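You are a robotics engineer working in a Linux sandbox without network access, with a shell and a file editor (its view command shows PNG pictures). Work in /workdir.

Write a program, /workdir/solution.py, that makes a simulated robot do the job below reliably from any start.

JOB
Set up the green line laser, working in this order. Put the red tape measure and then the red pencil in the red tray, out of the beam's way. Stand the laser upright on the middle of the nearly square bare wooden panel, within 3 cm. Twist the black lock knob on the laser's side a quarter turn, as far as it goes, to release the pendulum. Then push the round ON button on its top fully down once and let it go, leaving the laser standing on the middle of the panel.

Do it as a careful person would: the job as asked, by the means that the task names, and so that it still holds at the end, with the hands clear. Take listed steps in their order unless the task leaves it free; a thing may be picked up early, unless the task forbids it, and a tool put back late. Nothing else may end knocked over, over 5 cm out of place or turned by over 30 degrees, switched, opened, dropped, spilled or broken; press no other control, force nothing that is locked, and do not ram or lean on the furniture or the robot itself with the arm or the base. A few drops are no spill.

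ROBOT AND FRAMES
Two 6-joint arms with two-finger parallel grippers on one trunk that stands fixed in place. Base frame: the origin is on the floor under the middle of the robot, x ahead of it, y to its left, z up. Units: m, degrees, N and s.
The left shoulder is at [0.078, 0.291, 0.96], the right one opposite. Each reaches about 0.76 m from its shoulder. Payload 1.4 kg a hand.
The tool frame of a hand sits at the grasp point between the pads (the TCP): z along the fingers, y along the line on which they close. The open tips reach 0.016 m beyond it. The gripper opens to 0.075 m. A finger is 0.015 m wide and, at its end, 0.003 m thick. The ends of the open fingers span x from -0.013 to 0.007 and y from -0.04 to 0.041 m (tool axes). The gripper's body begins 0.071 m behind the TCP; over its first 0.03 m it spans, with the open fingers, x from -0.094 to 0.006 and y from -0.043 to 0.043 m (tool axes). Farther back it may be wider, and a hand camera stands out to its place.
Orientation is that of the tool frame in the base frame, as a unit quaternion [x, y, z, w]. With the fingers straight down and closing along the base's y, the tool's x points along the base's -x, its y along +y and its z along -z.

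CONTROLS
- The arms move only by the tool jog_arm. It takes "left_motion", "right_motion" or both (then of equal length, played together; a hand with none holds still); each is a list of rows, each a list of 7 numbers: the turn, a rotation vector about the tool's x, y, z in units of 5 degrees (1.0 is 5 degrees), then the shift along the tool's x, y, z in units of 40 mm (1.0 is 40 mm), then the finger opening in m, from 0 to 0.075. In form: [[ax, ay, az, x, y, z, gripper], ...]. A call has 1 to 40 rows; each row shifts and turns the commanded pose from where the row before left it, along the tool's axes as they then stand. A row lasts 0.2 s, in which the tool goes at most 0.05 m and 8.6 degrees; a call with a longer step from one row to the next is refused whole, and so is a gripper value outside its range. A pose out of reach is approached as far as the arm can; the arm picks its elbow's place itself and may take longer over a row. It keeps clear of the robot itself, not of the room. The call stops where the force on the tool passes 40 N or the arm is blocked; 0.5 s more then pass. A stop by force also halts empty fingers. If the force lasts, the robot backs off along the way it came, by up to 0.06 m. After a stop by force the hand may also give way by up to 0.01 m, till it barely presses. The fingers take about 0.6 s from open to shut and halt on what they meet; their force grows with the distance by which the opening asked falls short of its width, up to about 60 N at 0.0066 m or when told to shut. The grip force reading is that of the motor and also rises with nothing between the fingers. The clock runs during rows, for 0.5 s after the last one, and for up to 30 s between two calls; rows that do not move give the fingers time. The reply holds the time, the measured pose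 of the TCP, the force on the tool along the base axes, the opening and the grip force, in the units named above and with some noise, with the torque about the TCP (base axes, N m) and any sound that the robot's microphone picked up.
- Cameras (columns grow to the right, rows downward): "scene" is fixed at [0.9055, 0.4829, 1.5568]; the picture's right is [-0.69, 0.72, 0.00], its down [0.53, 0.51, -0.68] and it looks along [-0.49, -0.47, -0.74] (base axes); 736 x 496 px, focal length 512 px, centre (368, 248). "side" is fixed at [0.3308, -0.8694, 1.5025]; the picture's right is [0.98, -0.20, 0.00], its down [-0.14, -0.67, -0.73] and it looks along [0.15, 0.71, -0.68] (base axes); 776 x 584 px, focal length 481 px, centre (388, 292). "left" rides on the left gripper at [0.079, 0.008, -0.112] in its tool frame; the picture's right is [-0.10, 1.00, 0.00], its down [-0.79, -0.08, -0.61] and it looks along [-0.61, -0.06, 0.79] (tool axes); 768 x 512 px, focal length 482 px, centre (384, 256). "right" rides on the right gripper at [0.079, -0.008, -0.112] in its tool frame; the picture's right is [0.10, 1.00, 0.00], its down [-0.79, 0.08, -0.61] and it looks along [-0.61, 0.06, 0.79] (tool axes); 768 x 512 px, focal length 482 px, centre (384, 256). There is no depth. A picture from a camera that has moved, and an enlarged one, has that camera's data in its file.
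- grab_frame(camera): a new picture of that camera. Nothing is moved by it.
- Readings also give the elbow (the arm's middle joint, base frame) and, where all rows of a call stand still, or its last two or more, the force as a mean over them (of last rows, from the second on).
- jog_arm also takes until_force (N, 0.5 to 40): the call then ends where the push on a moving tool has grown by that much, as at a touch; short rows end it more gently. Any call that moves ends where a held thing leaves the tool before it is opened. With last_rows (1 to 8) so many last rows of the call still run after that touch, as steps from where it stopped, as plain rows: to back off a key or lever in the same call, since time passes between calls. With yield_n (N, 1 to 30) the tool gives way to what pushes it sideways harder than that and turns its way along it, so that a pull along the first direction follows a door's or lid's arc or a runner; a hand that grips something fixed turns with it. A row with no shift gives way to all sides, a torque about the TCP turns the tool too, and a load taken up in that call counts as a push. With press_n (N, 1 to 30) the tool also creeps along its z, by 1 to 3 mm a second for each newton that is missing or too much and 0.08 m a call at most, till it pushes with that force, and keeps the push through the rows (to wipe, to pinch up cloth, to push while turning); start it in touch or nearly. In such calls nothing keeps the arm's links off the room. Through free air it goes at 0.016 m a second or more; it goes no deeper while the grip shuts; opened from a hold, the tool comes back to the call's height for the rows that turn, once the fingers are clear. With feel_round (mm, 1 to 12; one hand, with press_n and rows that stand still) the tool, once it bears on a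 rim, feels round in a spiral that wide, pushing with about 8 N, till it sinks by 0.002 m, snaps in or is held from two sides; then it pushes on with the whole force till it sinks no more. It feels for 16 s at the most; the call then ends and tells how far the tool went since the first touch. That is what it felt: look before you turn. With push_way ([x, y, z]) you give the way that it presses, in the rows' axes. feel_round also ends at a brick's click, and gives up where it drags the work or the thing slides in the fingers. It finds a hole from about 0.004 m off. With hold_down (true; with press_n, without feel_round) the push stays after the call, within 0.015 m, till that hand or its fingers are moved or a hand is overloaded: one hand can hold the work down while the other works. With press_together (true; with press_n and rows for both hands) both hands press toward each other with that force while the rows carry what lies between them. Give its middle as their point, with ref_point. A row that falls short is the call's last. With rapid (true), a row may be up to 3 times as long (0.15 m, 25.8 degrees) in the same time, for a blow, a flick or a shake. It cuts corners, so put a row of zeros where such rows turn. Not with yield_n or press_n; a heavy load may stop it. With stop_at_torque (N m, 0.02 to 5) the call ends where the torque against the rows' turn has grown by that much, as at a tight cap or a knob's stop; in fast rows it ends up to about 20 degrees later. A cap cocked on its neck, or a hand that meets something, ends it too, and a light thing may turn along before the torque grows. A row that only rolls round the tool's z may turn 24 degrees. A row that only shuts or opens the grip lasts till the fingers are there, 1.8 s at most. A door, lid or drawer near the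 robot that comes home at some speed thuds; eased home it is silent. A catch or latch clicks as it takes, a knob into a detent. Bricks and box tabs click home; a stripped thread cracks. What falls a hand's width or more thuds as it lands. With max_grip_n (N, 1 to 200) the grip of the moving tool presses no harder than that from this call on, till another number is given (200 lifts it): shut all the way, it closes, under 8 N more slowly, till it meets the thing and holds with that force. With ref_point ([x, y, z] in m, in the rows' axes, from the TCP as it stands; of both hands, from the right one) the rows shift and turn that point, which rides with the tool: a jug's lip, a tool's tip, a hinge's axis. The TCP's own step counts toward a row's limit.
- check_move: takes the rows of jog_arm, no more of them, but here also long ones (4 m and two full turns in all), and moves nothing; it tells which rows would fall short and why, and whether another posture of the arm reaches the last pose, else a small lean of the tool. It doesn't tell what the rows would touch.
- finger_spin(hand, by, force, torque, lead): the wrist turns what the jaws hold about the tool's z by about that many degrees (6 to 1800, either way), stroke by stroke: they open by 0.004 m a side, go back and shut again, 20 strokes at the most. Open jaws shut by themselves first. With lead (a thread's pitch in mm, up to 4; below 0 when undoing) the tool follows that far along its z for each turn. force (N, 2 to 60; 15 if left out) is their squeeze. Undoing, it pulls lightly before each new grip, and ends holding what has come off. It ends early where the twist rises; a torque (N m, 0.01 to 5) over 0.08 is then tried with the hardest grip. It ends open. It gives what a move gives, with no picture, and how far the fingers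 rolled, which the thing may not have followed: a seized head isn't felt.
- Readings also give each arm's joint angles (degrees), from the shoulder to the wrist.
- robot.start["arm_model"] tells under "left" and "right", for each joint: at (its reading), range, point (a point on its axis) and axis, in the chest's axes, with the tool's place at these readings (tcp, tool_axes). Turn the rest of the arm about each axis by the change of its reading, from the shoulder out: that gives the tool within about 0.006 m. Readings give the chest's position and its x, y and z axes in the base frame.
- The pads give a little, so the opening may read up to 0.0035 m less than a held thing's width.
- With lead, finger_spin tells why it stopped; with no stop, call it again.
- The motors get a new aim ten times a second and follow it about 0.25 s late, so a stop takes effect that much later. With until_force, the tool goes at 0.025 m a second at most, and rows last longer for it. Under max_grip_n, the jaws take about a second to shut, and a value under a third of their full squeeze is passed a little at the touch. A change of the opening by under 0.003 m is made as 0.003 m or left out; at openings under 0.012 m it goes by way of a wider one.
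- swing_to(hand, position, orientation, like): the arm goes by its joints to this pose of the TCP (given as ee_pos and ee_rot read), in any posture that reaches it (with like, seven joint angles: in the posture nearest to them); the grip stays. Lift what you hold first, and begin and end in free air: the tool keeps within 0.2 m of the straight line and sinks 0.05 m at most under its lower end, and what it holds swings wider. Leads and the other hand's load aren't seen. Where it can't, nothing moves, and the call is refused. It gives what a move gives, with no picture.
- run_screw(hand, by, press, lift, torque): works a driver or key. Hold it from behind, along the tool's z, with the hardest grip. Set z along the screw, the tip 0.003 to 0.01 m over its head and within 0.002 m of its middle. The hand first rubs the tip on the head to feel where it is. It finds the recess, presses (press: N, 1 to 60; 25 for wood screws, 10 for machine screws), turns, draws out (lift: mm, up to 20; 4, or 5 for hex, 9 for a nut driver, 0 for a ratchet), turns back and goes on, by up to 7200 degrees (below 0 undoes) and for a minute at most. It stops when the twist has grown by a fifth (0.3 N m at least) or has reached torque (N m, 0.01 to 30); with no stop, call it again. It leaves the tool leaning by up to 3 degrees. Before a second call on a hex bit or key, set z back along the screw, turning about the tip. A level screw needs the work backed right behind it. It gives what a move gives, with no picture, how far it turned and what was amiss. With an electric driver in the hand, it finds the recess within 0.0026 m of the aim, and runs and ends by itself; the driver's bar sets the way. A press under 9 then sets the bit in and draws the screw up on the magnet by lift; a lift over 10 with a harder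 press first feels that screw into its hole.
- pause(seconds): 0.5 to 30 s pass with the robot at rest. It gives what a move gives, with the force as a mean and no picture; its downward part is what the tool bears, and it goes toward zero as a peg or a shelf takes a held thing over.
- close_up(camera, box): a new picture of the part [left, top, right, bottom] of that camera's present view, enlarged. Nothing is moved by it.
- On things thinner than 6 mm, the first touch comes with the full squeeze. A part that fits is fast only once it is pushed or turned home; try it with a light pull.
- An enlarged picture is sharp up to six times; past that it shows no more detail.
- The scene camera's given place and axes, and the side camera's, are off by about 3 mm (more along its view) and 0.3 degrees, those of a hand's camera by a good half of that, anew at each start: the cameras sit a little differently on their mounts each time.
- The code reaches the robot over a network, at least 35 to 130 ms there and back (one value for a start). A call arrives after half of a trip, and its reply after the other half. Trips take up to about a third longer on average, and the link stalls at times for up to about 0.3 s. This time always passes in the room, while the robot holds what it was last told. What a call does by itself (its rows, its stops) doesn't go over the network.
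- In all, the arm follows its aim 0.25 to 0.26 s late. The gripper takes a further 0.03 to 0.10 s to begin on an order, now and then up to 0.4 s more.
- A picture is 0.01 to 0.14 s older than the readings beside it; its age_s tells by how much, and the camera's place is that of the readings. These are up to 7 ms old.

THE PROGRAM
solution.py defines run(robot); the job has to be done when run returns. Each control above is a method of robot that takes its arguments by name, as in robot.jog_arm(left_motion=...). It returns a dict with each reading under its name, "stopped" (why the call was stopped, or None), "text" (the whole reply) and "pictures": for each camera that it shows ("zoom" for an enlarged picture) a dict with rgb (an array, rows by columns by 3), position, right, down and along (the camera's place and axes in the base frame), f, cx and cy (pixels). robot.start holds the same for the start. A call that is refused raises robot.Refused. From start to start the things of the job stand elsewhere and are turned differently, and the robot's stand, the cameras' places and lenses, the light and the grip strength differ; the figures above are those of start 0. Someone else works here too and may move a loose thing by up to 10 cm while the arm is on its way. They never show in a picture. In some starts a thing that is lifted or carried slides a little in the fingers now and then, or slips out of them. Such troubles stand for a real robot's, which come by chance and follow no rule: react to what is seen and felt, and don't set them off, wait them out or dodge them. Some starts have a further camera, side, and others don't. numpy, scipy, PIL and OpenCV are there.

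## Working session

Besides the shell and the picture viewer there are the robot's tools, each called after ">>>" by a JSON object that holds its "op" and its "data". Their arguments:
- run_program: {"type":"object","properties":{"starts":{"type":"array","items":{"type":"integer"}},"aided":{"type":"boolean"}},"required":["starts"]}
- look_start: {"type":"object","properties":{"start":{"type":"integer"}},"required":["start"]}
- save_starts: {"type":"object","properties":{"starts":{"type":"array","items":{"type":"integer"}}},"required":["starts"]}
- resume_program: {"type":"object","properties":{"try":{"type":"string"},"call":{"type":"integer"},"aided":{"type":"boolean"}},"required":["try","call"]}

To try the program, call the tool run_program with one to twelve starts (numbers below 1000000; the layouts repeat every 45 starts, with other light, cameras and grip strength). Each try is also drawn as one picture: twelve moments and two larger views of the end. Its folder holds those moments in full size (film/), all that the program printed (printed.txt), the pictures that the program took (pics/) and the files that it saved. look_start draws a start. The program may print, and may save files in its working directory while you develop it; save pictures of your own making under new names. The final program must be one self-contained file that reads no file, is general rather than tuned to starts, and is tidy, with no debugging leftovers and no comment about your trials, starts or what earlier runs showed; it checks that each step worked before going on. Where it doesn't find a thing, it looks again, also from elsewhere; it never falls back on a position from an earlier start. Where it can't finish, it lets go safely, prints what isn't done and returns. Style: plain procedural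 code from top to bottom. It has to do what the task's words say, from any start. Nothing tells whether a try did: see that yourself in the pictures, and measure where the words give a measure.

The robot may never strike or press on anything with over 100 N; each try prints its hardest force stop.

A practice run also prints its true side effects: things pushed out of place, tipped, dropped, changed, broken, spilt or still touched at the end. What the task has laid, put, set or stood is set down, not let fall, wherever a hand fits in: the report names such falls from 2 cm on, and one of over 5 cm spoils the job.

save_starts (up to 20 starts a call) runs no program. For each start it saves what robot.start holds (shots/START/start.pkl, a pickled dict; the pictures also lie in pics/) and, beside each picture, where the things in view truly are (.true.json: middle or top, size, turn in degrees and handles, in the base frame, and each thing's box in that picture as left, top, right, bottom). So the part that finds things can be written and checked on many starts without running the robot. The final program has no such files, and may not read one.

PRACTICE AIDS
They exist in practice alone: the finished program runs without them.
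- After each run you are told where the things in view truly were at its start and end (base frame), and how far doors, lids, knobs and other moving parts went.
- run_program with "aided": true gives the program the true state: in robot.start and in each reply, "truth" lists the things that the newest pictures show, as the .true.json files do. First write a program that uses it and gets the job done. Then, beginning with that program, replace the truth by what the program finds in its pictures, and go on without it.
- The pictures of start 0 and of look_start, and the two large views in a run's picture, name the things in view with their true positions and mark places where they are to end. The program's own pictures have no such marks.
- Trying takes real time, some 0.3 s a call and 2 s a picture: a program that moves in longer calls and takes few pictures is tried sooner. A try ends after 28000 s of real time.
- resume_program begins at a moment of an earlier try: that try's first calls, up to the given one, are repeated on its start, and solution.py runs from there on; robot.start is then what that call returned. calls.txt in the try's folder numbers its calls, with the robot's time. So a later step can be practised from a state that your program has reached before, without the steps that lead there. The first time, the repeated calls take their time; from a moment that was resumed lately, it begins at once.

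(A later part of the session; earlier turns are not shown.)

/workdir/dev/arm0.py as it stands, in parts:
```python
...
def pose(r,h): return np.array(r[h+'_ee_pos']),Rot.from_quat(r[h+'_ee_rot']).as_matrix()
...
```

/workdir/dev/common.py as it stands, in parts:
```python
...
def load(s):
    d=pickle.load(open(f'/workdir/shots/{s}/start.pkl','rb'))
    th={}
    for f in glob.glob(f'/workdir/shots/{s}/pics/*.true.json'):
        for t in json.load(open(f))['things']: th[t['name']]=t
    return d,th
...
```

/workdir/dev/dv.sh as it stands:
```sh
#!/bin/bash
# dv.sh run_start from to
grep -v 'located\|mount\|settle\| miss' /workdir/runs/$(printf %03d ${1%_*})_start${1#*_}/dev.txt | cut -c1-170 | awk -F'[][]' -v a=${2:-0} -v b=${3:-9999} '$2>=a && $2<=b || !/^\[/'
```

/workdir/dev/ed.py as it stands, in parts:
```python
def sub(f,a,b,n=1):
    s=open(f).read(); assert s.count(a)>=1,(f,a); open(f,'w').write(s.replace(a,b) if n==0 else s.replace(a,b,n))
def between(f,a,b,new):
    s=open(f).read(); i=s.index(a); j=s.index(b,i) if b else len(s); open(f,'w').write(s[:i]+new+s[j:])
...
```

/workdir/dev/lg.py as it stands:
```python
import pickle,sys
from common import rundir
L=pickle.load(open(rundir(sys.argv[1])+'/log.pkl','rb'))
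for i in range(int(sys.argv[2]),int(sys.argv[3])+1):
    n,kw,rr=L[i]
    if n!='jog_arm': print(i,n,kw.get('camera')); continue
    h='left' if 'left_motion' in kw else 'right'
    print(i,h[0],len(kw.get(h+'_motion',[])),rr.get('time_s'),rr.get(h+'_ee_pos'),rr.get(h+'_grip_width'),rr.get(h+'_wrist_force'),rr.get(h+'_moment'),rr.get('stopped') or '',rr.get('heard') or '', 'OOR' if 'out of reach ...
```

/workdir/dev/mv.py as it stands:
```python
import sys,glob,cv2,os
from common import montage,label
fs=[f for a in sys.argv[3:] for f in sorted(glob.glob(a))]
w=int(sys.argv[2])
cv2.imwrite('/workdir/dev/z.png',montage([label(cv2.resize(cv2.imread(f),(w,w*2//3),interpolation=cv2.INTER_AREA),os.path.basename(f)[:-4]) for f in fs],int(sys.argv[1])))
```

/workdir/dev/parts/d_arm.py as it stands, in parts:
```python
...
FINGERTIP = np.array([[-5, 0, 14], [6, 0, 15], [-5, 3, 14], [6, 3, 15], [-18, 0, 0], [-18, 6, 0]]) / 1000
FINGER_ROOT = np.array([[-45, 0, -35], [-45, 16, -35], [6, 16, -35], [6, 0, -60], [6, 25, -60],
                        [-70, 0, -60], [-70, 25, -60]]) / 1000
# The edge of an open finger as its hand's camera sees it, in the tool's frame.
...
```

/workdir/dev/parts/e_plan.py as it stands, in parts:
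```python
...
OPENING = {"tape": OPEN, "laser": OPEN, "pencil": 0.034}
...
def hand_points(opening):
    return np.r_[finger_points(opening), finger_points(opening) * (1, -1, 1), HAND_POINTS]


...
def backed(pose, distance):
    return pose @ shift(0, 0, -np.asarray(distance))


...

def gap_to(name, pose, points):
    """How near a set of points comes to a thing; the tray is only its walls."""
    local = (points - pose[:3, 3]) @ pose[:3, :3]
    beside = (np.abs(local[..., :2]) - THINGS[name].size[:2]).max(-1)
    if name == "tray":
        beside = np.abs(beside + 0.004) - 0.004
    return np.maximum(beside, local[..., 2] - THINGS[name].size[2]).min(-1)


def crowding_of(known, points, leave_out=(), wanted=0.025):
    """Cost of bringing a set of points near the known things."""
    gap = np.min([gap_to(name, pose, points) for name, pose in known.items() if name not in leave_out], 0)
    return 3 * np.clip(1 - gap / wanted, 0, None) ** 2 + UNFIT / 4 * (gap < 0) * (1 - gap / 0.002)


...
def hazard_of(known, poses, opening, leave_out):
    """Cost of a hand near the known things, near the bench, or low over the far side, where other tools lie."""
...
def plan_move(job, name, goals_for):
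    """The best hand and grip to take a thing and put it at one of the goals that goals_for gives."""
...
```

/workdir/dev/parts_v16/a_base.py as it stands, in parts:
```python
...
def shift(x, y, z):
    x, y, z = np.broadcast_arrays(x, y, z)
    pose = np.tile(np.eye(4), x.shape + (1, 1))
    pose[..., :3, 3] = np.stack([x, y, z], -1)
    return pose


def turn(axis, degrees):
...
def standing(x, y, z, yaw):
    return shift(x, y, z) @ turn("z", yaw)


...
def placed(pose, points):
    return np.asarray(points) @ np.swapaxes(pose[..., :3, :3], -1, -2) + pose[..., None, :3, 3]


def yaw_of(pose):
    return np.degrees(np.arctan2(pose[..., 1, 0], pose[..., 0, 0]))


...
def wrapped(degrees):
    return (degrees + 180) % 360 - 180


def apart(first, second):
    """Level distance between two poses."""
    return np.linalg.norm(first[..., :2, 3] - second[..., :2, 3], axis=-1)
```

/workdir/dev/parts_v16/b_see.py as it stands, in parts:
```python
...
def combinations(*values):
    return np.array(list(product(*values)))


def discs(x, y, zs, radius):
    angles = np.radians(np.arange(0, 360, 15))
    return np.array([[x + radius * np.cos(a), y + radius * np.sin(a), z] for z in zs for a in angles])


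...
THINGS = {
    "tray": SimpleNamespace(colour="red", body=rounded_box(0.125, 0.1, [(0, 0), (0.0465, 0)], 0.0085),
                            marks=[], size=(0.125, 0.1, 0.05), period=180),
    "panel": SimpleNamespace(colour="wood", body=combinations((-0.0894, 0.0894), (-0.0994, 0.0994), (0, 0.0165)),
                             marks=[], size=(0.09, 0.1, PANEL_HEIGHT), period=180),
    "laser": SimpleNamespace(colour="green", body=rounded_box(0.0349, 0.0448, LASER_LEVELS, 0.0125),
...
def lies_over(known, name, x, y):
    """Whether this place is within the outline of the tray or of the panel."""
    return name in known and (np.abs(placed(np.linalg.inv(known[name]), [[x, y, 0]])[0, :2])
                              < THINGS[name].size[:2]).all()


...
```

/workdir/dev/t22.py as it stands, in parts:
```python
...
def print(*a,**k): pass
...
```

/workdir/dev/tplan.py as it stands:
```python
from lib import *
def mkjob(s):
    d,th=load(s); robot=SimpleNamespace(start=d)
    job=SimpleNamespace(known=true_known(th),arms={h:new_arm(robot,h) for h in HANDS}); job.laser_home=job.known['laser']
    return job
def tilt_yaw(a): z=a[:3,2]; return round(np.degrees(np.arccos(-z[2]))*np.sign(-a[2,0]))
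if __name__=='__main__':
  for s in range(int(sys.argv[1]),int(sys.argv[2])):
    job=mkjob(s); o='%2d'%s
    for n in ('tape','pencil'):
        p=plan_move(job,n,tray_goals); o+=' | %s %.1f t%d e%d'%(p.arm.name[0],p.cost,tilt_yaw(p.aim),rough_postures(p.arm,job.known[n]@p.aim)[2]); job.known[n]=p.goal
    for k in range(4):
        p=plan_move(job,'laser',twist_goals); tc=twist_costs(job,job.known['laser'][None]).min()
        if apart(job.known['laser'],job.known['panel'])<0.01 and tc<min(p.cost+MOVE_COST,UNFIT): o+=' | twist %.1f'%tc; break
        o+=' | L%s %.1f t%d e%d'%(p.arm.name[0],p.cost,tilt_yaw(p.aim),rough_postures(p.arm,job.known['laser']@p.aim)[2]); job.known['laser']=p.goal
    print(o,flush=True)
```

View /workdir/dev/z.png

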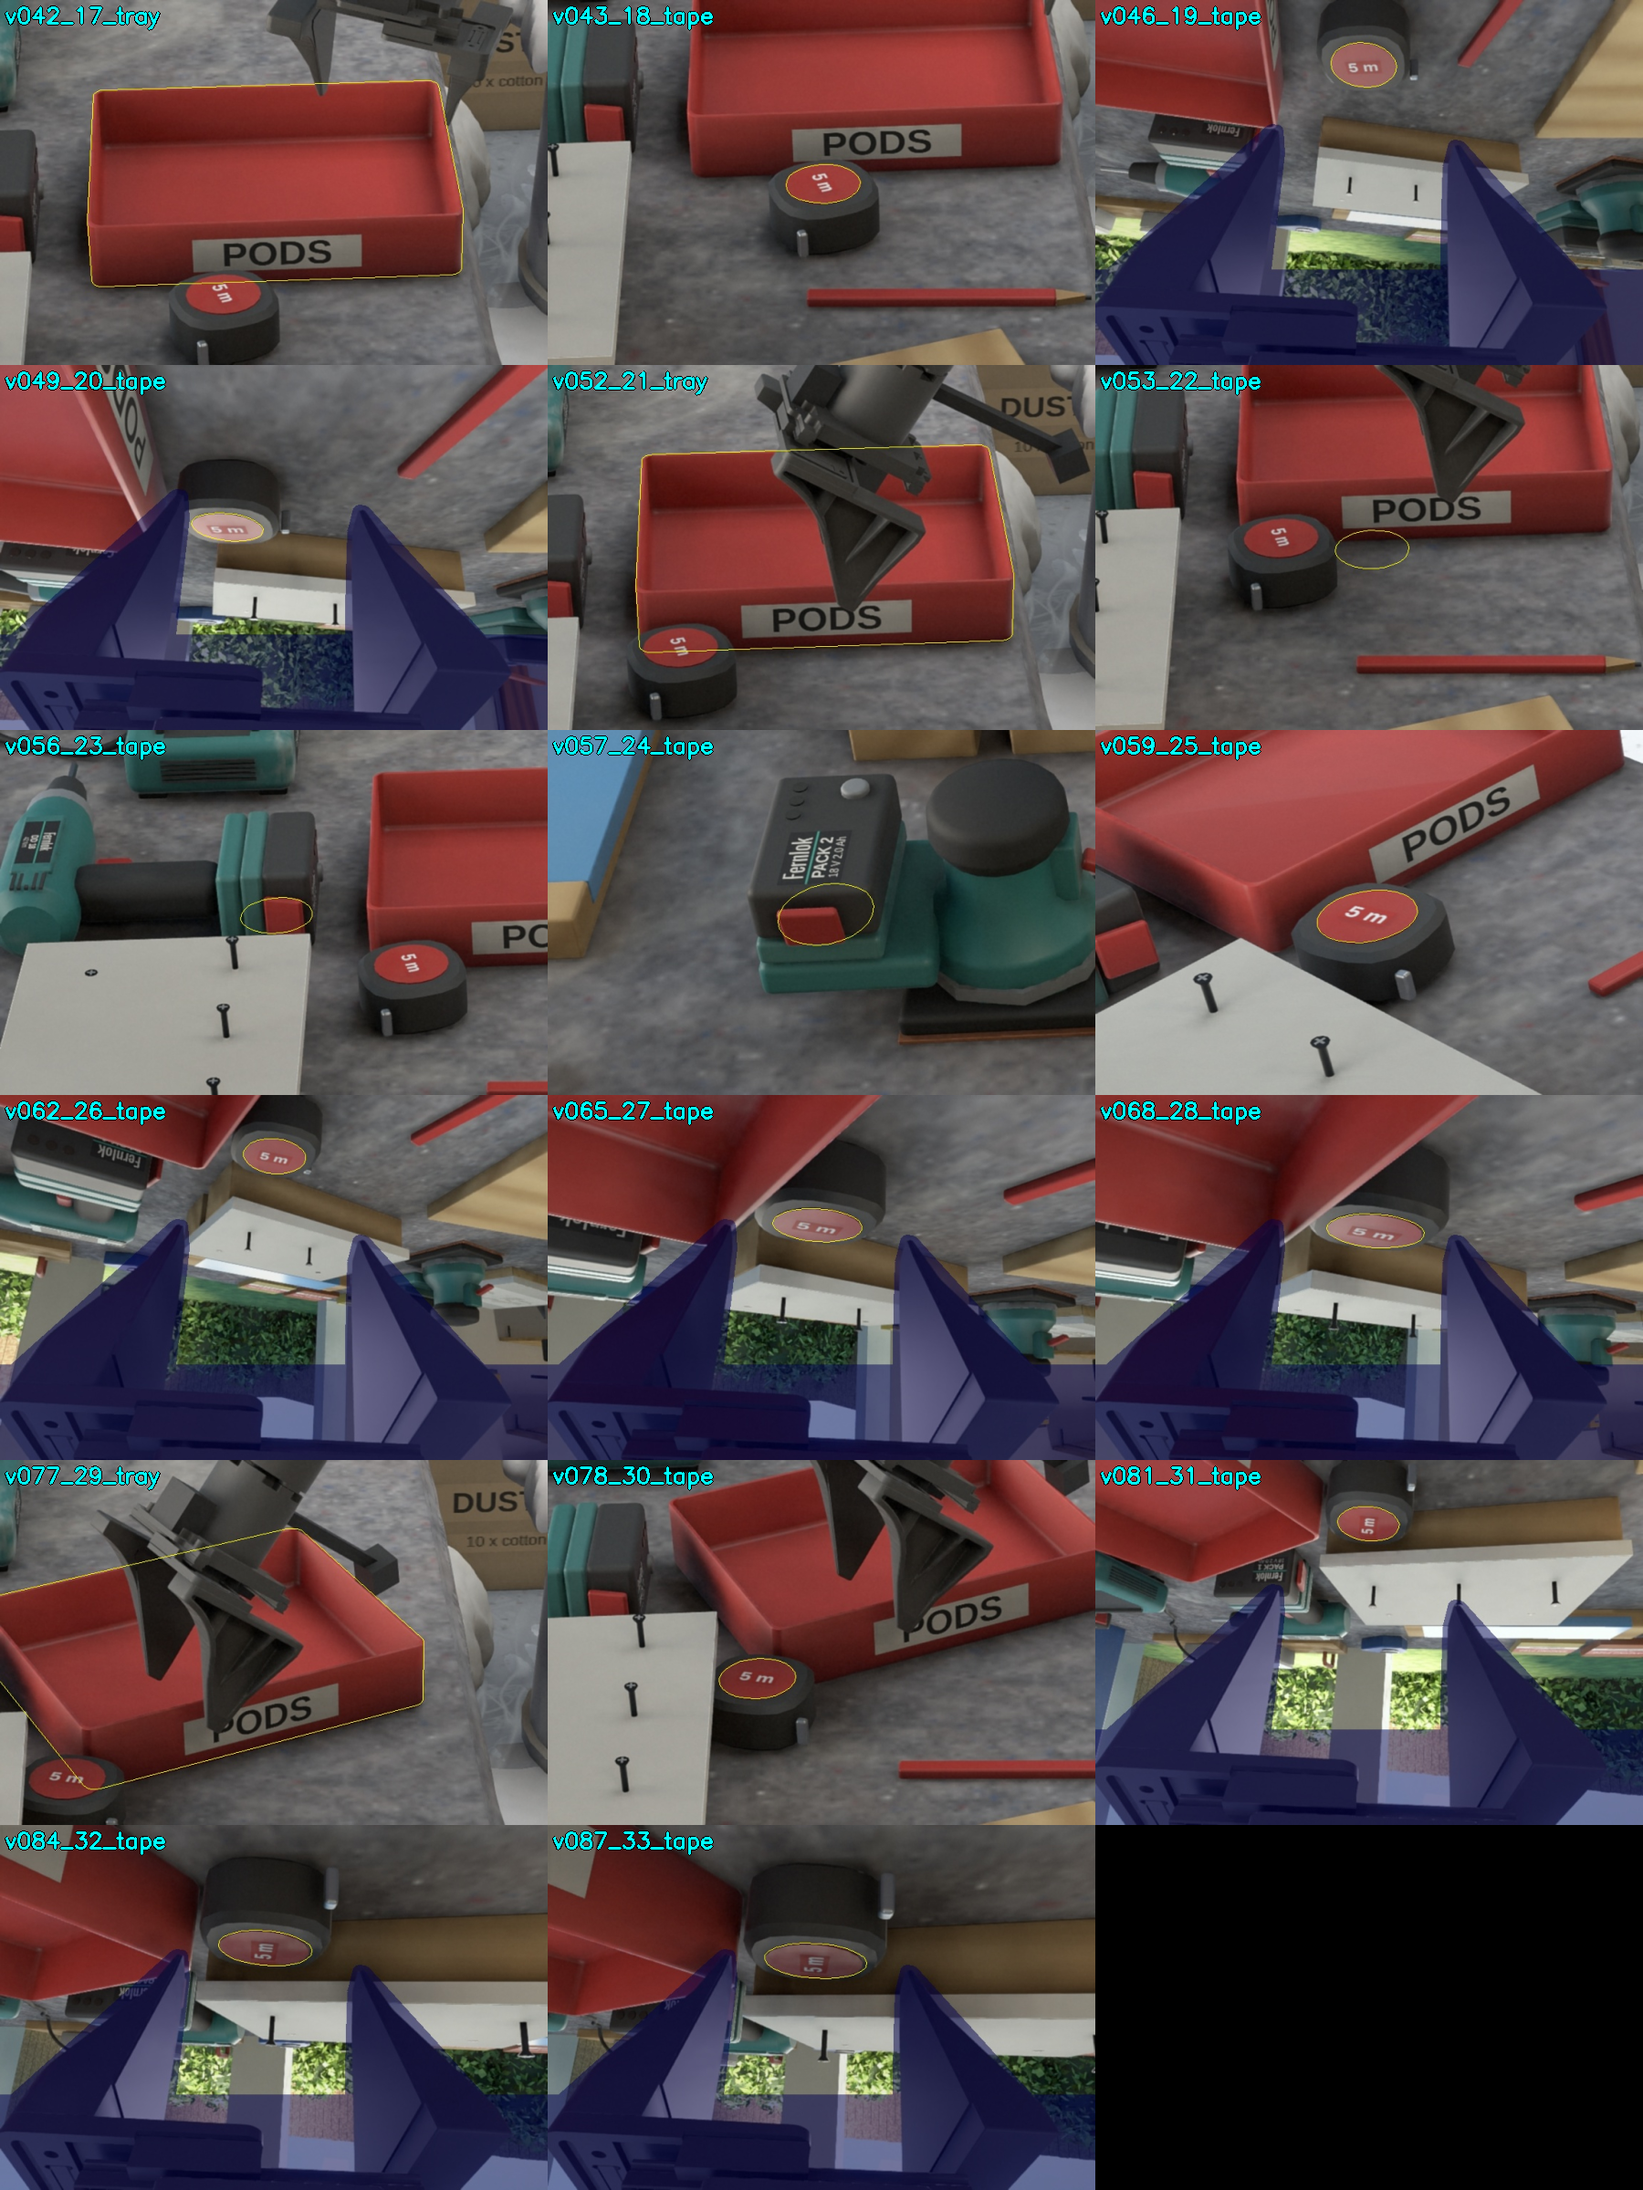

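```bash
cd /workdir/dev && export OMP_NUM_THREADS=1 && cp -r parts parts_v17 && cat t16.py lib.py ed.py
```

```text
from tplan import *
for s in range(45):
    job=mkjob(s); o='%2d'%s
    for short in (0,0.02):
      job=mkjob(s)
      for arm in job.arms.values():
        arm.postures=np.full((1,6),999.); arm.weights=np.array([[-short/FRAME_SPREAD[0]**2,0,0,0,0,0]])
      t=time.time()
      for n in ('tape','pencil'):
        p=plan_move(job,n,tray_goals); o+=' | %s %.1f/%.1f'%(p.arm.name[0],p.cost,p.taking); job.known[n]=p.goal
      p=plan_move(job,'laser',twist_goals); o+=' | L%s %.1f/%.1f e%d ||'%(p.arm.name[0],p.cost,p.taking,rough_postures(p.arm,job.known['laser']@p.aim)[2])
    print(o,'%.1f'%(time.time()-t),flush=True)
import glob,sys,time
from common import load,save,montage,label,np,runlog,runpics,rgb,rundir,pickle
for _f in sorted(glob.glob('/workdir/dev/parts/*.py')): exec(compile(open(_f).read(),_f,'exec'))
N={'tray':'coffee pod tray','panel':'bare wood panel','laser':'line laser','tape':'tape measure','pencil':"carpenter's pencil"}
def true_known(th): return {n:standing(*th[N[n]]['centre'][:2],0.72,th[N[n]]['yaw']) for n in N}
import functools,os
@functools.lru_cache(None)
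def runinfo(dr):
    L=pickle.load(open(dr+'/log.pkl','rb'))
    return L,{c:cast_of(dict(rgb=cv2.imread(dr+'/pics/000_%s.png'%c)[...,::-1])) for c in L[0][2]['pictures']}
def cast_for(f,d):
    L,casts=runinfo(os.path.dirname(f))
    for c in ('scene','side'):
        if c in casts and np.linalg.norm(d['pose'][:3,3]-L[0][2]['pictures'][c]['position'])<0.04: return casts[c]
    i=int(os.path.basename(f)[1:4])
    while L[i][0]!='grab_frame' or L[i][1]['camera'] not in HANDS: i-=1
    return casts[L[i][1]['camera']]
def replay(f):
    d=pickle.load(open(f,'rb')); im=cv2.imdecode(d['png'],1)
    v=view_of(dict(rgb=im,position=d['pose'][:3,3],right=d['pose'][:3,0],down=d['pose'][:3,1],along=d['pose'][:3,2],f=d['f'],cx=d['centre'][0]+.5,cy=d['centre'][1]+.5),cast_for(f,d))
    v.clear=np.unpackbits(d['clear'])[:im.shape[0]*im.shape[1]].reshape(im.shape[:2])>0
    return v,d
def crop(v,pt,r,n=400,draw=()):
    c=project(v,np.asarray(pt)); r=r*v.f/np.linalg.norm(pt-v.pose[:3,3]); k=2*r/n
    im=cv2.warpAffine((v.rgb**0.6*255).astype(np.uint8),np.array([[k,0,c[0]-r],[0,k,c[1]-r]]),(n,n),flags=cv2.INTER_CUBIC|cv2.WARP_INVERSE_MAP)
    for P,pts,col in draw: cv2.polylines(im,[((hull_of(v,P,pts)-(c-r))/k).round().astype(np.int32)],True,col,1)
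    return im
def sub(f,a,b,n=1):
    s=open(f).read(); assert s.count(a)>=1,(f,a); open(f,'w').write(s.replace(a,b) if n==0 else s.replace(a,b,n))
def between(f,a,b,new):
    s=open(f).read(); i=s.index(a); j=s.index(b,i) if b else len(s); open(f,'w').write(s[:i]+new+s[j:])
A,B,C,D,P,F=['/workdir/dev/parts/'+n+'.py' for n in 'a_base b_see c_cloth d_arm e_plan f_steps'.split()]
```

```bash
cd /workdir/dev && export OMP_NUM_THREADS=1 && cat tplan.py && cat > t24.py <<'E'
from lib import *
import re
# gaps between each thing that was fitted by a hand camera and its neighbours
OUT={'tape':discs(0,0,(0.01,),0.035),'pencil':combinations(np.linspace(-.09,.085,15),(-.006,.006),(0.004,)),'laser':np.r_[combinations((-.035,.035),np.linspace(-.045,.045,5),(0.01,)),combinations(np.linspace(-.035,.035,5),(-.045,.045),(0.01,))]}
rows=[]
for dr in sorted(glob.glob('/workdir/runs/0[12]*_start*')):
    seen={}
    for f in sorted(glob.glob(dr+'/r*.pkl')):
        try: d=pickle.load(open(f,'rb'))
        except Exception: continue
        n=d['name']
        if n not in OUT or d['f']>600 or d['out'][0]<0.7 or len(d['known'])<5 or len(d['args'][0] if d['args'] else (0,)*6)!=6: continue
        P=d['out'][1]
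        if P[2,3]>0.727 or lies_over(d['known'],'tray',*P[:2,3]): continue
        L=seen.setdefault(n,[])
        if any(apart(P,q)<0.02 for q in L): continue
        L.append(P)
        pts=placed(P,OUT[n]); pts[:,2]=0.72
        g={}
        for m,Q in d['known'].items():
            if m==n: continue
            loc=(pts-Q[:3,3])@Q[:3,:3]; g[m]=(np.abs(loc[:,:2])-THINGS[m].size[:2]).max(1).min()
        m=min(g,key=g.get)
        rows.append((g[m],n,m,len(L),dr[14:],os.path.basename(f)))
for r in sorted(rows)[:45]: print('%.0f'%(r[0]*1000),*r[1:])
print(len(rows),sum(r[3]>1 for r in rows))
E
python t24.py
```

```text
from lib import *
def mkjob(s):
    d,th=load(s); robot=SimpleNamespace(start=d)
    job=SimpleNamespace(known=true_known(th),arms={h:new_arm(robot,h) for h in HANDS}); job.laser_home=job.known['laser']
    return job
def tilt_yaw(a): z=a[:3,2]; return round(np.degrees(np.arccos(-z[2]))*np.sign(-a[2,0]))
if __name__=='__main__':
  for s in range(int(sys.argv[1]),int(sys.argv[2])):
    job=mkjob(s); o='%2d'%s
    for n in ('tape','pencil'):
        p=plan_move(job,n,tray_goals); o+=' | %s %.1f t%d e%d'%(p.arm.name[0],p.cost,tilt_yaw(p.aim),rough_postures(p.arm,job.known[n]@p.aim)[2]); job.known[n]=p.goal
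    for k in range(4):
        p=plan_move(job,'laser',twist_goals); tc=twist_costs(job,job.known['laser'][None]).min()
        if apart(job.known['laser'],job.known['panel'])<0.01 and tc<min(p.cost+MOVE_COST,UNFIT): o+=' | twist %.1f'%tc; break
        o+=' | L%s %.1f t%d e%d'%(p.arm.name[0],p.cost,tilt_yaw(p.aim),rough_postures(p.arm,job.known['laser']@p.aim)[2]); job.known['laser']=p.goal
    print(o,flush=True)
7 tape tray 3 029_start166 r081_31.pkl
8 pencil panel 1 024_start157 r014_15.pkl
10 laser panel 2 024_start157 r130_42.pkl
10 tape pencil 2 029_start153 r057_13.pkl
11 pencil panel 1 011_start1 r058_08.pkl
12 laser panel 1 016_start155 r014_11.pkl
12 pencil panel 1 028_start316 r014_14.pkl
12 laser panel 1 022_start155 r014_11.pkl
12 pencil panel 1 029_start322 r066_15.pkl
12 pencil panel 3 012_start104 r240_73.pkl
12 pencil panel 1 028_start322 r066_15.pkl
13 pencil panel 1 014_start97 r071_14.pkl
13 pencil panel 1 024_start160 r014_14.pkl
14 pencil tape 1 015_start145 r014_14.pkl
14 pencil panel 1 025_start163 r071_15.pkl
15 pencil panel 1 016_start117 r016_15.pkl
15 pencil panel 1 015_start117 r016_15.pkl
16 pencil panel 1 022_start152 r067_15.pkl
16 pencil tray 1 025_start169 r071_16.pkl
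16 tape tray 2 029_start166 r062_26.pkl
17 pencil panel 1 029_start332 r067_15.pkl
18 tape tray 2 026_start177 r063_24.pkl
18 laser panel 1 014_start110 r093_19.pkl
18 tape pencil 1 026_start173 r047_08.pkl
19 pencil panel 1 025_start168 r016_15.pkl
20 laser panel 2 024_start153 r139_39.pkl
20 laser panel 2 027_start153 r152_47.pkl
20 pencil tape 1 029_start327 r016_15.pkl
20 pencil panel 1 026_start171 r016_15.pkl
20 laser panel 1 029_start332 r103_27.pkl
21 pencil panel 1 013_start126 r067_14.pkl
21 pencil tray 1 013_start127 r071_17.pkl
22 tape tray 1 015_start136 r016_13.pkl
22 pencil panel 1 028_start317 r016_15.pkl
23 pencil tray 2 022_start150 r080_20.pkl
23 pencil panel 1 025_start165 r072_16.pkl
24 pencil tape 1 026_start176 r014_14.pkl
24 pencil panel 1 016_start137 r077_26.pkl
24 pencil panel 1 015_start137 r090_31.pkl
24 tape tray 1 011_start1 r041_06.pkl
24 tape tray 1 028_start316 r014_12.pkl
24 pencil panel 1 015_start136 r016_15.pkl
25 pencil panel 1 015_start96 r016_16.pkl
26 pencil panel 1 029_start328 r067_15.pkl
26 pencil panel 1 026_start177 r016_15.pkl
307 48
```

```bash
cd /workdir/dev && export OMP_NUM_THREADS=1 && python - <<'E'
from ed import *
between(P,'def gap_to(','def crowding_of','''def gap_to(name, pose, points):
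    """How near a set of points comes to a thing. It may be within the tray's walls, but not astride one."""
    local = (points - pose[:3, 3]) @ pose[:3, :3]
    beside = (np.abs(local[..., :2]) - THINGS[name].size[:2]).max(-1)
    above = local[..., 2] - THINGS[name].size[2]
    sides = (beside, -beside - 0.008) if name == "tray" else (beside,)
    return np.max([np.maximum(side, above).min(-1) for side in sides], 0)


''')
sub(D,'''FINGER_ROOT = np.array([[-45, 0, -35], [-45, 16, -35], [6, 16, -35], [6, 0, -60], [6, 25, -60],
                        [-70, 0, -60], [-70, 25, -60]]) / 1000''','''FINGER_ROOT = np.array([[-31, 10, -17], [6, 10, -17], [-45, 0, -35], [-45, 16, -35], [6, 16, -35],
                        [6, 0, -60], [6, 25, -60], [-70, 0, -60], [-70, 25, -60]]) / 1000''')
E
cat > t25.py <<'E'
from tplan import *
OUT={'tape':discs(0,0,(0.01,),0.035),'pencil':combinations(np.linspace(-.09,.085,15),(-.006,.006),(0.004,)),'laser':np.r_[combinations((-.035,.035),np.linspace(-.045,.045,5),(0.01,)),combinations(np.linspace(-.035,.035,5),(-.055,.045),(0.01,))]}
rng=np.random.default_rng(0); name=sys.argv[1]; n=0
while n<int(sys.argv[2]):
    s=rng.integers(45); job=mkjob(s)
    if name!='tape': job.known['tape']=job.known['tray']@standing(.05,.04,.004,0)
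    if name=='laser': del job.known['pencil']
    for _ in range(20):
        a=rng.uniform(0,7); r=rng.uniform(.03,.1); P=shift(r*np.cos(a),r*np.sin(a),0)@job.known[name]
        pts=placed(P,OUT[name]); g={}
        for m,Q in job.known.items():
            if m!=name: g[m]=(np.abs(((pts-Q[:3,3])@Q[:3,:3])[:,:2])-THINGS[m].size[:2]).max(1).min()
        m=min(g,key=g.get)
        if 0.008<g[m]<0.022 and 0.39<P[0,3]<0.64: break
    else: continue
    n+=1; job.known[name]=P
    p=plan_move(job,name,tray_goals if name!='laser' else twist_goals)
    T=P@p.aim; gaps={k:min(gap_to(k,Q,placed(backed(T,d),hand_points(OPENING[name]))) for d in np.arange(0,.06,.005)) for k,Q in job.known.items() if k!=name}
    tips={k:min(gap_to(k,Q,placed(backed(T,d),np.r_[FINGERTIP[:4]+(0,OPENING[name]/2,0),(FINGERTIP[:4]+(0,OPENING[name]/2,0))*(1,-1,1)])) for d in np.arange(0,.06,.005)) for k,Q in job.known.items() if k!=name}
    k=min(gaps,key=gaps.get)
    print('%2d x%.2f %-6s gap %2.0f | %s cost %5.1f taking %5.1f tilt %3d | %-6s %4.0f tips %4.0f'%(s,P[0,3],m,g[m]*1000,p.arm.name[0],p.cost,p.taking,tilt_yaw(p.aim),k,gaps[k]*1000,tips[k]*1000),flush=True)
E
(python t25.py tape 50 > o1.txt &  python t25.py pencil 50 > o2.txt; wait); sort -k9 -n -t' ' o1.txt | awk '{print}' | sort -t'|' -k2.9 -n; echo; sort -t'|' -k2.9 -n o2.txt
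```

```text
 3 x0.52 pencil gap 15 | r cost   0.5 taking   0.4 tilt  24 | pencil   21 tips   24
 3 x0.52 pencil gap 18 | r cost   0.5 taking   0.4 tilt  24 | pencil   21 tips   27
 3 x0.52 pencil gap 20 | r cost   0.5 taking   0.4 tilt  24 | pencil   22 tips   29
32 x0.59 panel  gap 18 | r cost   0.6 taking   0.3 tilt  24 | panel    13 tips   13
33 x0.50 pencil gap 20 | r cost   0.7 taking   0.5 tilt  24 | pencil   21 tips   24
13 x0.48 pencil gap 18 | r cost   0.8 taking   0.6 tilt  24 | pencil   21 tips   21
24 x0.55 tray   gap 12 | r cost   0.8 taking   0.5 tilt  24 | tray     16 tips   21
32 x0.60 panel  gap 11 | r cost   0.8 taking   0.3 tilt  24 | panel    14 tips   14
32 x0.61 panel  gap 19 | r cost   0.8 taking   0.3 tilt  40 | panel    13 tips   16
36 x0.40 tray   gap 14 | r cost   0.8 taking   0.6 tilt  24 | tray     29 tips   38
38 x0.45 pencil gap 21 | r cost   0.8 taking   0.3 tilt  40 | panel    23 tips   28
14 x0.61 pencil gap 20 | r cost   0.9 taking   0.3 tilt  40 | tray     25 tips   93
22 x0.50 pencil gap 14 | r cost   0.9 taking   0.7 tilt  24 | pencil   14 tips   14
38 x0.44 pencil gap 22 | r cost   0.9 taking   0.4 tilt  40 | pencil   17 tips   17
41 x0.51 pencil gap 10 | r cost   0.9 taking   0.6 tilt  24 | tray     26 tips   65
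17 x0.45 pencil gap 14 | r cost   1.0 taking   0.8 tilt  24 | pencil   23 tips   23
24 x0.50 tray   gap 20 | r cost   1.0 taking   0.6 tilt  24 | tray     25 tips   41
26 x0.44 tray   gap 21 | r cost   1.0 taking   0.6 tilt  24 | tray     22 tips   35
33 x0.49 pencil gap 11 | r cost   1.0 taking   0.8 tilt  24 | pencil   16 tips   16
40 x0.49 pencil gap 18 | r cost   1.0 taking   0.5 tilt  40 | tray     49 tips  129
42 x0.46 tray   gap 15 | r cost   1.0 taking   0.7 tilt  24 | tray     20 tips   27
11 x0.43 pencil gap 15 | r cost   1.1 taking   0.5 tilt  24 | tray     26 tips   93
11 x0.46 pencil gap 21 | r cost   1.1 taking   0.5 tilt  24 | tray     26 tips   88
11 x0.47 pencil gap 10 | r cost   1.1 taking   0.5 tilt  24 | pencil   25 tips   31
25 x0.54 pencil gap 10 | r cost   1.1 taking   0.6 tilt  24 | pencil   21 tips   27
28 x0.49 pencil gap 20 | r cost   1.1 taking   0.6 tilt  32 | pencil   20 tips   20
36 x0.44 tray   gap 10 | r cost   1.1 taking   0.8 tilt  24 | tray     22 tips   33
 5 x0.49 pencil gap 10 | r cost   1.2 taking   0.6 tilt   8 | pencil   34 tips   34
12 x0.42 tray   gap 14 | r cost   1.2 taking   0.8 tilt  24 | tray     18 tips   18
18 x0.50 tray   gap 16 | r cost   1.2 taking   0.6 tilt  16 | tray     18 tips   24
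21 x0.42 pencil gap 21 | r cost   1.2 taking   0.6 tilt  16 | pencil   42 tips   42
26 x0.43 pencil gap 16 | r cost   1.2 taking   0.6 tilt  24 | pencil   21 tips   28
44 x0.49 tray   gap 17 | r cost   1.2 taking   0.6 tilt  16 | tray     19 tips   25
15 x0.51 tray   gap 22 | r cost   1.3 taking   0.6 tilt   8 | tray     23 tips   29
44 x0.44 tray   gap 14 | r cost   1.3 taking   0.7 tilt  16 | tray     18 tips   23
25 x0.57 tray   gap 19 | r cost   1.4 taking   0.8 tilt  24 | tray     22 tips   29
29 x0.57 pencil gap 13 | r cost   1.4 taking   0.8 tilt  40 | pencil   11 tips   11
35 x0.54 pencil gap 20 | r cost   1.4 taking   0.6 tilt  24 | pencil   34 tips   35
 8 x0.59 pencil gap 21 | r cost   1.5 taking   1.2 tilt  24 | tray     17 tips   30
 8 x0.62 panel  gap 22 | r cost   1.5 taking   0.5 tilt  32 | panel    14 tips   15
17 x0.55 tray   gap 10 | r cost   1.6 taking   1.1 tilt  16 | tray     20 tips   24
13 x0.53 tray   gap 10 | r cost   1.7 taking   1.5 tilt  24 | tray     13 tips   25
37 x0.57 pencil gap 15 | r cost   1.7 taking   1.2 tilt  24 | panel    11 tips   15
19 x0.57 tray   gap 16 | r cost   1.8 taking   1.0 tilt  -8 | tray     24 tips   24
34 x0.54 tray   gap 19 | r cost   1.8 taking   1.1 tilt   0 | tray     19 tips   26
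39 x0.57 tray   gap 14 | r cost   2.1 taking   1.6 tilt  40 | tray     14 tips   17
22 x0.62 pencil gap 12 | r cost   2.2 taking   1.3 tilt  40 | pencil   17 tips   17
34 x0.50 tray   gap 11 | r cost   2.2 taking   1.4 tilt  -8 | tray     15 tips   17
 0 x0.58 pencil gap 10 | r cost   2.5 taking   2.4 tilt  24 | pencil    3 tips    3
20 x0.63 tray   gap 13 | r cost   2.9 taking   2.0 tilt  40 | tray      4 tips    6

31 x0.46 panel  gap 12 | r cost   0.5 taking   0.4 tilt  20 | panel     8 tips    8
31 x0.49 panel  gap 10 | r cost   0.5 taking   0.4 tilt  20 | panel    12 tips   14
 5 x0.58 panel  gap 15 | r cost   0.7 taking   0.2 tilt  20 | panel     5 tips    5
 7 x0.54 panel  gap 18 | r cost   0.7 taking   0.3 tilt  20 | panel    21 tips   23
25 x0.50 panel  gap 10 | r cost   0.7 taking   0.2 tilt  20 | panel    25 tips   31
26 x0.43 panel  gap 15 | r cost   0.7 taking   0.2 tilt  20 | panel    11 tips   15
26 x0.55 panel  gap 15 | r cost   0.7 taking   0.2 tilt  20 | panel     3 tips    3
12 x0.50 panel  gap 18 | r cost   0.8 taking   0.2 tilt  20 | panel    10 tips   14
28 x0.40 panel  gap 11 | r cost   0.8 taking   0.4 tilt  20 | panel    46 tips   61
28 x0.47 panel  gap  9 | r cost   0.8 taking   0.4 tilt  20 | panel    44 tips   59
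42 x0.46 panel  gap 20 | r cost   0.8 taking   0.3 tilt  30 | panel    23 tips   27
 2 x0.56 panel  gap 21 | r cost   0.9 taking   0.3 tilt  30 | panel     9 tips    9
12 x0.44 panel  gap 10 | r cost   0.9 taking   0.4 tilt  20 | panel     8 tips   12
23 x0.51 panel  gap  9 | r cost   0.9 taking   0.8 tilt  30 | panel     4 tips    4
32 x0.39 panel  gap  9 | r cost   0.9 taking   0.3 tilt  20 | panel    27 tips   41
32 x0.40 panel  gap 21 | r cost   0.9 taking   0.3 tilt  20 | panel    39 tips   53
32 x0.52 panel  gap  8 | r cost   0.9 taking   0.3 tilt  20 | panel    12 tips   19
36 x0.51 panel  gap 17 | r cost   0.9 taking   0.6 tilt   0 | panel    32 tips   66
19 x0.45 tray   gap 13 | r cost   1.0 taking   0.5 tilt  20 | panel    27 tips   35
22 x0.50 panel  gap 10 | r cost   1.0 taking   0.3 tilt  30 | panel     7 tips    7
34 x0.41 panel  gap 21 | r cost   1.0 taking   0.4 tilt  20 | panel    61 tips   79
34 x0.43 panel  gap 16 | r cost   1.0 taking   0.4 tilt  20 | panel    59 tips   74
36 x0.54 tray   gap 21 | r cost   1.0 taking   0.7 tilt   0 | panel    57 tips  109
 4 x0.53 panel  gap 21 | r cost   1.1 taking   0.4 tilt  20 | tray     46 tips  125
 4 x0.55 tray   gap  9 | r cost   1.1 taking   0.5 tilt  20 | tray     29 tips   79
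 5 x0.46 panel  gap 17 | r cost   1.1 taking   0.7 tilt  20 | panel     5 tips    9
 5 x0.57 panel  gap 19 | r cost   1.1 taking   0.5 tilt  20 | panel     5 tips    5
26 x0.53 panel  gap 15 | r cost   1.1 taking   0.9 tilt  20 | panel     9 tips   13
37 x0.55 tray   gap 12 | r cost   1.1 taking   0.5 tilt  20 | tray     29 tips  107
44 x0.57 panel  gap 21 | r cost   1.1 taking   0.4 tilt  30 | panel     7 tips    7
10 x0.49 panel  gap 22 | r cost   1.2 taking   0.5 tilt  20 | panel     6 tips    8
19 x0.47 panel  gap 18 | r cost   1.2 taking   0.8 tilt  20 | panel     6 tips   10
 6 x0.47 panel  gap  9 | r cost   1.3 taking   1.0 tilt  10 | panel     6 tips    6
 1 x0.53 panel  gap 10 | r cost   1.4 taking   0.9 tilt  20 | panel    10 tips   14
 5 x0.52 panel  gap 15 | r cost   1.4 taking   1.0 tilt  20 | panel     4 tips    5
38 x0.60 panel  gap 14 | r cost   1.4 taking   0.3 tilt  30 | panel     7 tips    9
10 x0.55 panel  gap 16 | r cost   1.5 taking   0.4 tilt  30 | panel     5 tips    5
22 x0.60 panel  gap 13 | r cost   1.5 taking   0.7 tilt  40 | panel     2 tips    2
39 x0.63 panel  gap 12 | r cost   1.6 taking   0.8 tilt  40 | panel    -1 tips   -1
 5 x0.45 panel  gap 11 | r cost   1.7 taking   1.6 tilt  20 | panel     4 tips    4
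 8 x0.49 tray   gap  8 | r cost   1.7 taking   1.4 tilt  20 | tray     13 tips   27
22 x0.62 panel  gap 17 | r cost   1.8 taking   0.5 tilt  30 | panel     6 tips    6
20 x0.49 panel  gap  8 | r cost   2.1 taking   0.6 tilt  20 | panel     9 tips   17
22 x0.63 panel  gap  9 | r cost   2.2 taking   1.2 tilt  40 | panel    10 tips   12
 8 x0.45 tray   gap 17 | r cost   2.3 taking   2.0 tilt  20 | tray      9 tips   21
37 x0.61 panel  gap 15 | r cost   2.5 taking   1.3 tilt  40 | tray     49 tips  198
41 x0.58 tray   gap 22 | r cost   2.5 taking   1.2 tilt  30 | tray     15 tips   26
36 x0.61 tray   gap  9 | r cost   3.0 taking   1.3 tilt  30 | tray     36 tips   50
14 x0.63 panel  gap 18 | r cost   3.1 taking   1.5 tilt  40 | panel    52 tips   56
37 x0.63 panel  gap 11 | r cost   9.8 taking   5.3 tilt  50 | tray     47 tips  202
```

```bash
cd /workdir/dev && export OMP_NUM_THREADS=1 && python - <<'E'
from ed import *
between(P,'    costs = costs + np.max([hazard_of(job.known, backed(tools, distance)','    plans = []','''    way_in = backed(tools, [[0], [0.015], [0.03], [0.06]])
    panel = {"panel": job.known["panel"]}
    costs = costs + (hazard_of(job.known, way_in, OPENING[name], (name, "panel"))
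                     + crowding_of(panel, placed(way_in, hand_points(OPENING[name])), wanted=0.008)).max(0)
''')
E
cat > t26.py <<'E'
from tplan import *
def rep(job,name,o=''):
    p=plan_move(job,name,tray_goals); P=job.known[name]
    T=P@p.aim; gaps={k:min(gap_to(k,Q,placed(backed(T,d),hand_points(OPENING[name]))) for d in np.arange(0,.06,.005)) for k,Q in job.known.items() if k!=name}
    tips={k:min(gap_to(k,Q,placed(backed(T,d),np.r_[FINGERTIP[:4]+(0,OPENING[name]/2,0),(FINGERTIP[:4]+(0,OPENING[name]/2,0))*(1,-1,1)])) for d in np.arange(0,.06,.005)) for k,Q in job.known.items() if k!=name}
    k=min(gaps,key=gaps.get)
    print(o,'%s cost %5.1f taking %5.1f tilt %3d yaw %4d skew %3d| %-6s %4.0f tips %4.0f'%(p.arm.name[0],p.cost,p.taking,tilt_yaw(p.aim),wrapped(yaw_of(T@turn('y',180))),wrapped(yaw_of(p.aim)-yaw_of(p.hold)),k,gaps[k]*1000,tips[k]*1000),flush=True)
if __name__=='__main__':
  for f in ('r062_26','r081_31'):
    job=mkjob(166%45); job.known=pickle.load(open('/workdir/runs/029_start166/%s.pkl'%f,'rb'))['known']; rep(job,'tape',f)
  job.known=pickle.load(open('/workdir/runs/029_start166/r062_26.pkl','rb'))['known']
  for x in (0.5,0.56,0.61):
   for g in (0.008,0.016):
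    for yaw in (0,25,45,70):
      job.known['tape']=standing(x,-0.3128+g+0.035,0.72,yaw); rep(job,'tape','x%.2f g%2.0f y%2d'%(x,g*1000,yaw))
  job.known['tape']=job.known['tray']@standing(.05,.04,.004,0)
  for x in (0.5,0.56):
   for g in (0.008,0.016):
      job.known['pencil']=standing(x,-0.3128+g+0.006,0.72,0); rep(job,'pencil','pencil x%.2f g%2.0f'%(x,g*1000))
E
python t26.py
```

```text
r062_26 r cost   3.7 taking   2.9 tilt  24 yaw   13 skew   0| tray      1 tips    7
r081_31 r cost   3.6 taking   3.1 tilt  40 yaw  -16 skew   0| tray     -2 tips    0
x0.50 g 8 y 0 r cost   1.2 taking   0.6 tilt  16 yaw   90 skew   0| tray     23 tips   26
x0.50 g 8 y25 r cost   1.6 taking   0.9 tilt   0 yaw  103 skew -12| tray     25 tips   28
x0.50 g 8 y45 r cost   3.2 taking   2.6 tilt  40 yaw  -57 skew -12| tray      6 tips   10
x0.50 g 8 y70 r cost   1.5 taking   0.8 tilt   8 yaw   82 skew  12| tray     23 tips   26
x0.50 g16 y 0 r cost   1.2 taking   0.6 tilt  16 yaw   90 skew   0| tray     28 tips   34
x0.50 g16 y25 r cost   1.5 taking   0.9 tilt  40 yaw  -65 skew   0| tray     19 tips   22
x0.50 g16 y45 r cost   2.0 taking   1.5 tilt  40 yaw  -57 skew -12| tray     14 tips   18
x0.50 g16 y70 r cost   1.4 taking   0.8 tilt  16 yaw   82 skew  12| tray     23 tips   29
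x0.56 g 8 y 0 r cost   2.0 taking   1.3 tilt  -8 yaw  102 skew  12| tray     27 tips   27
x0.56 g 8 y25 r cost   1.9 taking   1.2 tilt  -8 yaw  103 skew -12| tray     26 tips   26
x0.56 g 8 y45 r cost   3.1 taking   2.6 tilt  40 yaw  -57 skew -12| tray      6 tips   10
x0.56 g 8 y70 r cost   2.0 taking   1.2 tilt  16 yaw   82 skew  12| tray     18 tips   21
x0.56 g16 y 0 r cost   1.7 taking   1.0 tilt  16 yaw   78 skew -12| tray     21 tips   26
x0.56 g16 y25 r cost   1.4 taking   0.9 tilt  40 yaw  -65 skew   0| tray     19 tips   22
x0.56 g16 y45 r cost   2.0 taking   1.4 tilt  40 yaw  -57 skew -12| tray     14 tips   18
x0.56 g16 y70 r cost   1.6 taking   0.8 tilt  16 yaw   70 skew   0| tray     16 tips   22
x0.61 g 8 y 0 r cost  15.4 taking  14.8 tilt  32 yaw  -12 skew -12| tray     -2 tips    1
x0.61 g 8 y25 r cost   3.5 taking   2.9 tilt  40 yaw  -53 skew  12| tray      4 tips    9
x0.61 g 8 y45 r cost   3.2 taking   2.5 tilt  40 yaw  -57 skew -12| tray      7 tips   10
x0.61 g 8 y70 r cost   4.7 taking   3.0 tilt  32 yaw   70 skew   0| tray      5 tips    5
x0.61 g16 y 0 r cost   3.1 taking   2.5 tilt  40 yaw  -12 skew -12| tray      4 tips    9
x0.61 g16 y25 r cost   2.2 taking   1.6 tilt  40 yaw  -53 skew  12| tray     12 tips   17
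x0.61 g16 y45 r cost   2.1 taking   1.5 tilt  40 yaw  -57 skew -12| tray     15 tips   18
x0.61 g16 y70 r cost   2.8 taking   2.3 tilt  40 yaw  -20 skew   0| tray      4 tips    9
pencil x0.50 g 8 r cost  42.8 taking  42.0 tilt  40 yaw  -15 skew -14| tray    -12 tips   -8
pencil x0.50 g16 r cost  20.3 taking  19.4 tilt  40 yaw  -15 skew -14| tray     -4 tips   -0
pencil x0.56 g 8 r cost  42.2 taking  41.3 tilt  40 yaw  -15 skew -14| tray    -11 tips   -8
pencil x0.56 g16 r cost  19.7 taking  18.8 tilt  40 yaw  -15 skew -14| tray     -3 tips   -0
```

```bash
cd /workdir/dev && export OMP_NUM_THREADS=1 && ./dv.sh 29_324 170 235; python lg.py 29_324 183 204; python mv.py 3 500 '../runs/029_start324/v1[89]*.jpg' '../runs/029_start324/v20*.jpg'
```

```text
[172] confirm panel f1702 0.87 [-0.  -0.1  0.   0. ] [ 0.5405 -0.0488] 0.7163 173.5
[173] confirm laser f2250 0.97 [-2.   5.9 -2.1  0.8] [ 0.5386 -0.0423] 0.7383 0.2
[173] off centre 0.0068
[173] plan laser right 0.9 0.5 -120 [ 0.54  -0.049  0.738]
[176] confirm laser f482 0.92 [ 0.5  0.2 -0.7  0.1] [ 0.5391 -0.0421] 0.7376 0.3
[179] confirm laser f482 0.92 [ 0.3 -1.1  0.1 -0. ] [ 0.5394 -0.0431] 0.7377 0.3
[182] confirm laser f482 0.93 [-1.1  2.3 -0.5  0.1] [ 0.5383 -0.0408] 0.7372 0.4
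[187] width laser 0.0698 [-0.6 -1.6 -0.6]
[190] hold 0.92 [-1.   0.8 -0.8  0.2  0.6  0.4] 0.0698
[193] BLOCKED [-18.5  -3.7 -19. ]
[197] hold 0.67 [ -5.5   7.7 -42.6   5.9   3.   -2.8] 0.0705
[203] confirm panel f1702 0.85 [-0.2  0.3  0.  -0.1] [ 0.5403 -0.0485] 0.716 173.4
[204] confirm laser f2236 0.97 [-9.1 -2.7 -0.6 -0.3] [ 0.5593 -0.0813] 0.7358 -125.3
[204] off centre 0.038
[204] plan laser right 0.3 0.2 5 [ 0.54  -0.049  0.738]
[207] confirm laser f482 0.79 [2.4 1.4 0.6 0.3] [ 0.5618 -0.0799] 0.7364 -125.0
[210] confirm laser f482 0.73 [-1.3  0.8  0.5 -0.4] [ 0.5605 -0.0792] 0.7369 -125.4
[213] confirm laser f482 0.79 [ 1.9 -2.7 -0.8  0.3] [ 0.5624 -0.0818] 0.7361 -125.2
[216] width laser 0.0698 [ 0.9  2.  -1.6]
[219] hold 0.79 [ 1.8 -0.7 -1.1 -0.1 -0.4  0.2] 0.0698
[224] hold 0.94 [ 0.1 -0.1  0.1 -0.  -0.1 -0. ] 0.0698
[227] hold 0.95 [ 0.   0.1 -0.   0.1  0.   0.1] 0.0698
[228] confirm panel f1702 0.8 [ 0.   0.1  0.  -0. ] [ 0.5403 -0.0484] 0.716 173.4
[230] carried 0.0698 [ 0.2 -0.7 -0. ]
[232] down [-1.3 -0.8 -0.9  0.  -0.   0.1] [2.5, 1.4, 0.3] 0.0698
[233] relaxed [-2.5  0.9 -1.8 -0.5 -0.2  0.4] [-4.5, -3.8, 1.1]
183 r 1 223.8 [0.5358, -0.1, 0.864] 0.0747 [-2.4, -0.8, -1.9] [0.03, -0.04, 0.06]   
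184 r 1 224.7 [0.5392, -0.0976, 0.8747] 0.0747 [4.4, 0.0, -0.7] [0.04, 0.09, -0.02]   
185 r 1 225.5 [0.5376, -0.0991, 0.8667] 0.0747 [-8.6, -1.6, -0.1] [-0.07, -0.05, -0.07]   
186 r 18 229.7 [0.5382, -0.0483, 0.7976] 0.0747 [-1.9, -2.3, 1.7] [0.05, 0.04, 0.03]   
187 r 4 231.3 [0.5382, -0.0483, 0.7976] 0.0698 [-7.3, -2.5, 0.9] [0.15, -0.19, -0.03]   
188 r 4 232.7 [0.5272, -0.0532, 0.8057] 0.0698 [-9.7, -3.1, -5.4] [0.09, -0.01, 0.09]   
189 r 1 233.5 [0.5274, -0.0532, 0.806] 0.0698 [-3.0, -2.3, -5.6] [0.06, 0.06, -0.03]   
190 grab_frame right
191 r 2 235.0 [0.5321, -0.0517, 0.8157] 0.0698 [14.5, 4.4, -5.8] [0.01, 0.11, -0.04]   
192 r 1 236.3 [0.5414, -0.0457, 0.8443] 0.0709 [7.8, 2.0, -3.4] [0.13, 0.06, 0.09]   
193 r 2 237.7 [0.541, -0.045, 0.8425] 0.0709 [-0.3, -2.4, 3.0] [0.04, -0.01, 0.09]   
194 r 40 246.3 [0.562, -0.08, 0.8348] 0.0705 [-1.1, -6.9, 2.5] [-0.33, 0.1, 0.25]   
195 r 4 247.9 [0.5578, -0.0873, 0.8352] 0.0705 [-6.0, -11.8, 4.3] [-0.31, 0.24, 0.33]   
196 r 1 248.7 [0.5577, -0.0871, 0.8353] 0.0705 [-1.3, -7.2, 3.5] [-0.36, 0.19, 0.25]   
197 grab_frame right
198 r 4 250.8 [0.5591, -0.0879, 0.8328] 0.0703 [2.1, -2.6, 8.8] [0.01, 0.16, 0.27]   
199 r 9 253.2 [0.5602, -0.0897, 0.8345] 0.0703 [-4.8, -4.6, 0.5] [-0.02, -0.15, 0.01]   
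200 r 4 254.8 [0.5589, -0.0902, 0.8328] 0.075 [-4.2, -4.8, -0.4] [-0.06, -0.04, 0.0]   
201 r 16 258.6 [0.4968, -0.0432, 0.907] 0.075 [0.3, -0.5, -2.0] [0.04, 0.05, 0.05]   
202 r 19 263.1 [0.2546, -0.3885, 1.0384] 0.075 [2.3, -0.5, 1.0] [-0.04, 0.02, -0.06]   
203 close_up scene
204 close_up scene
```

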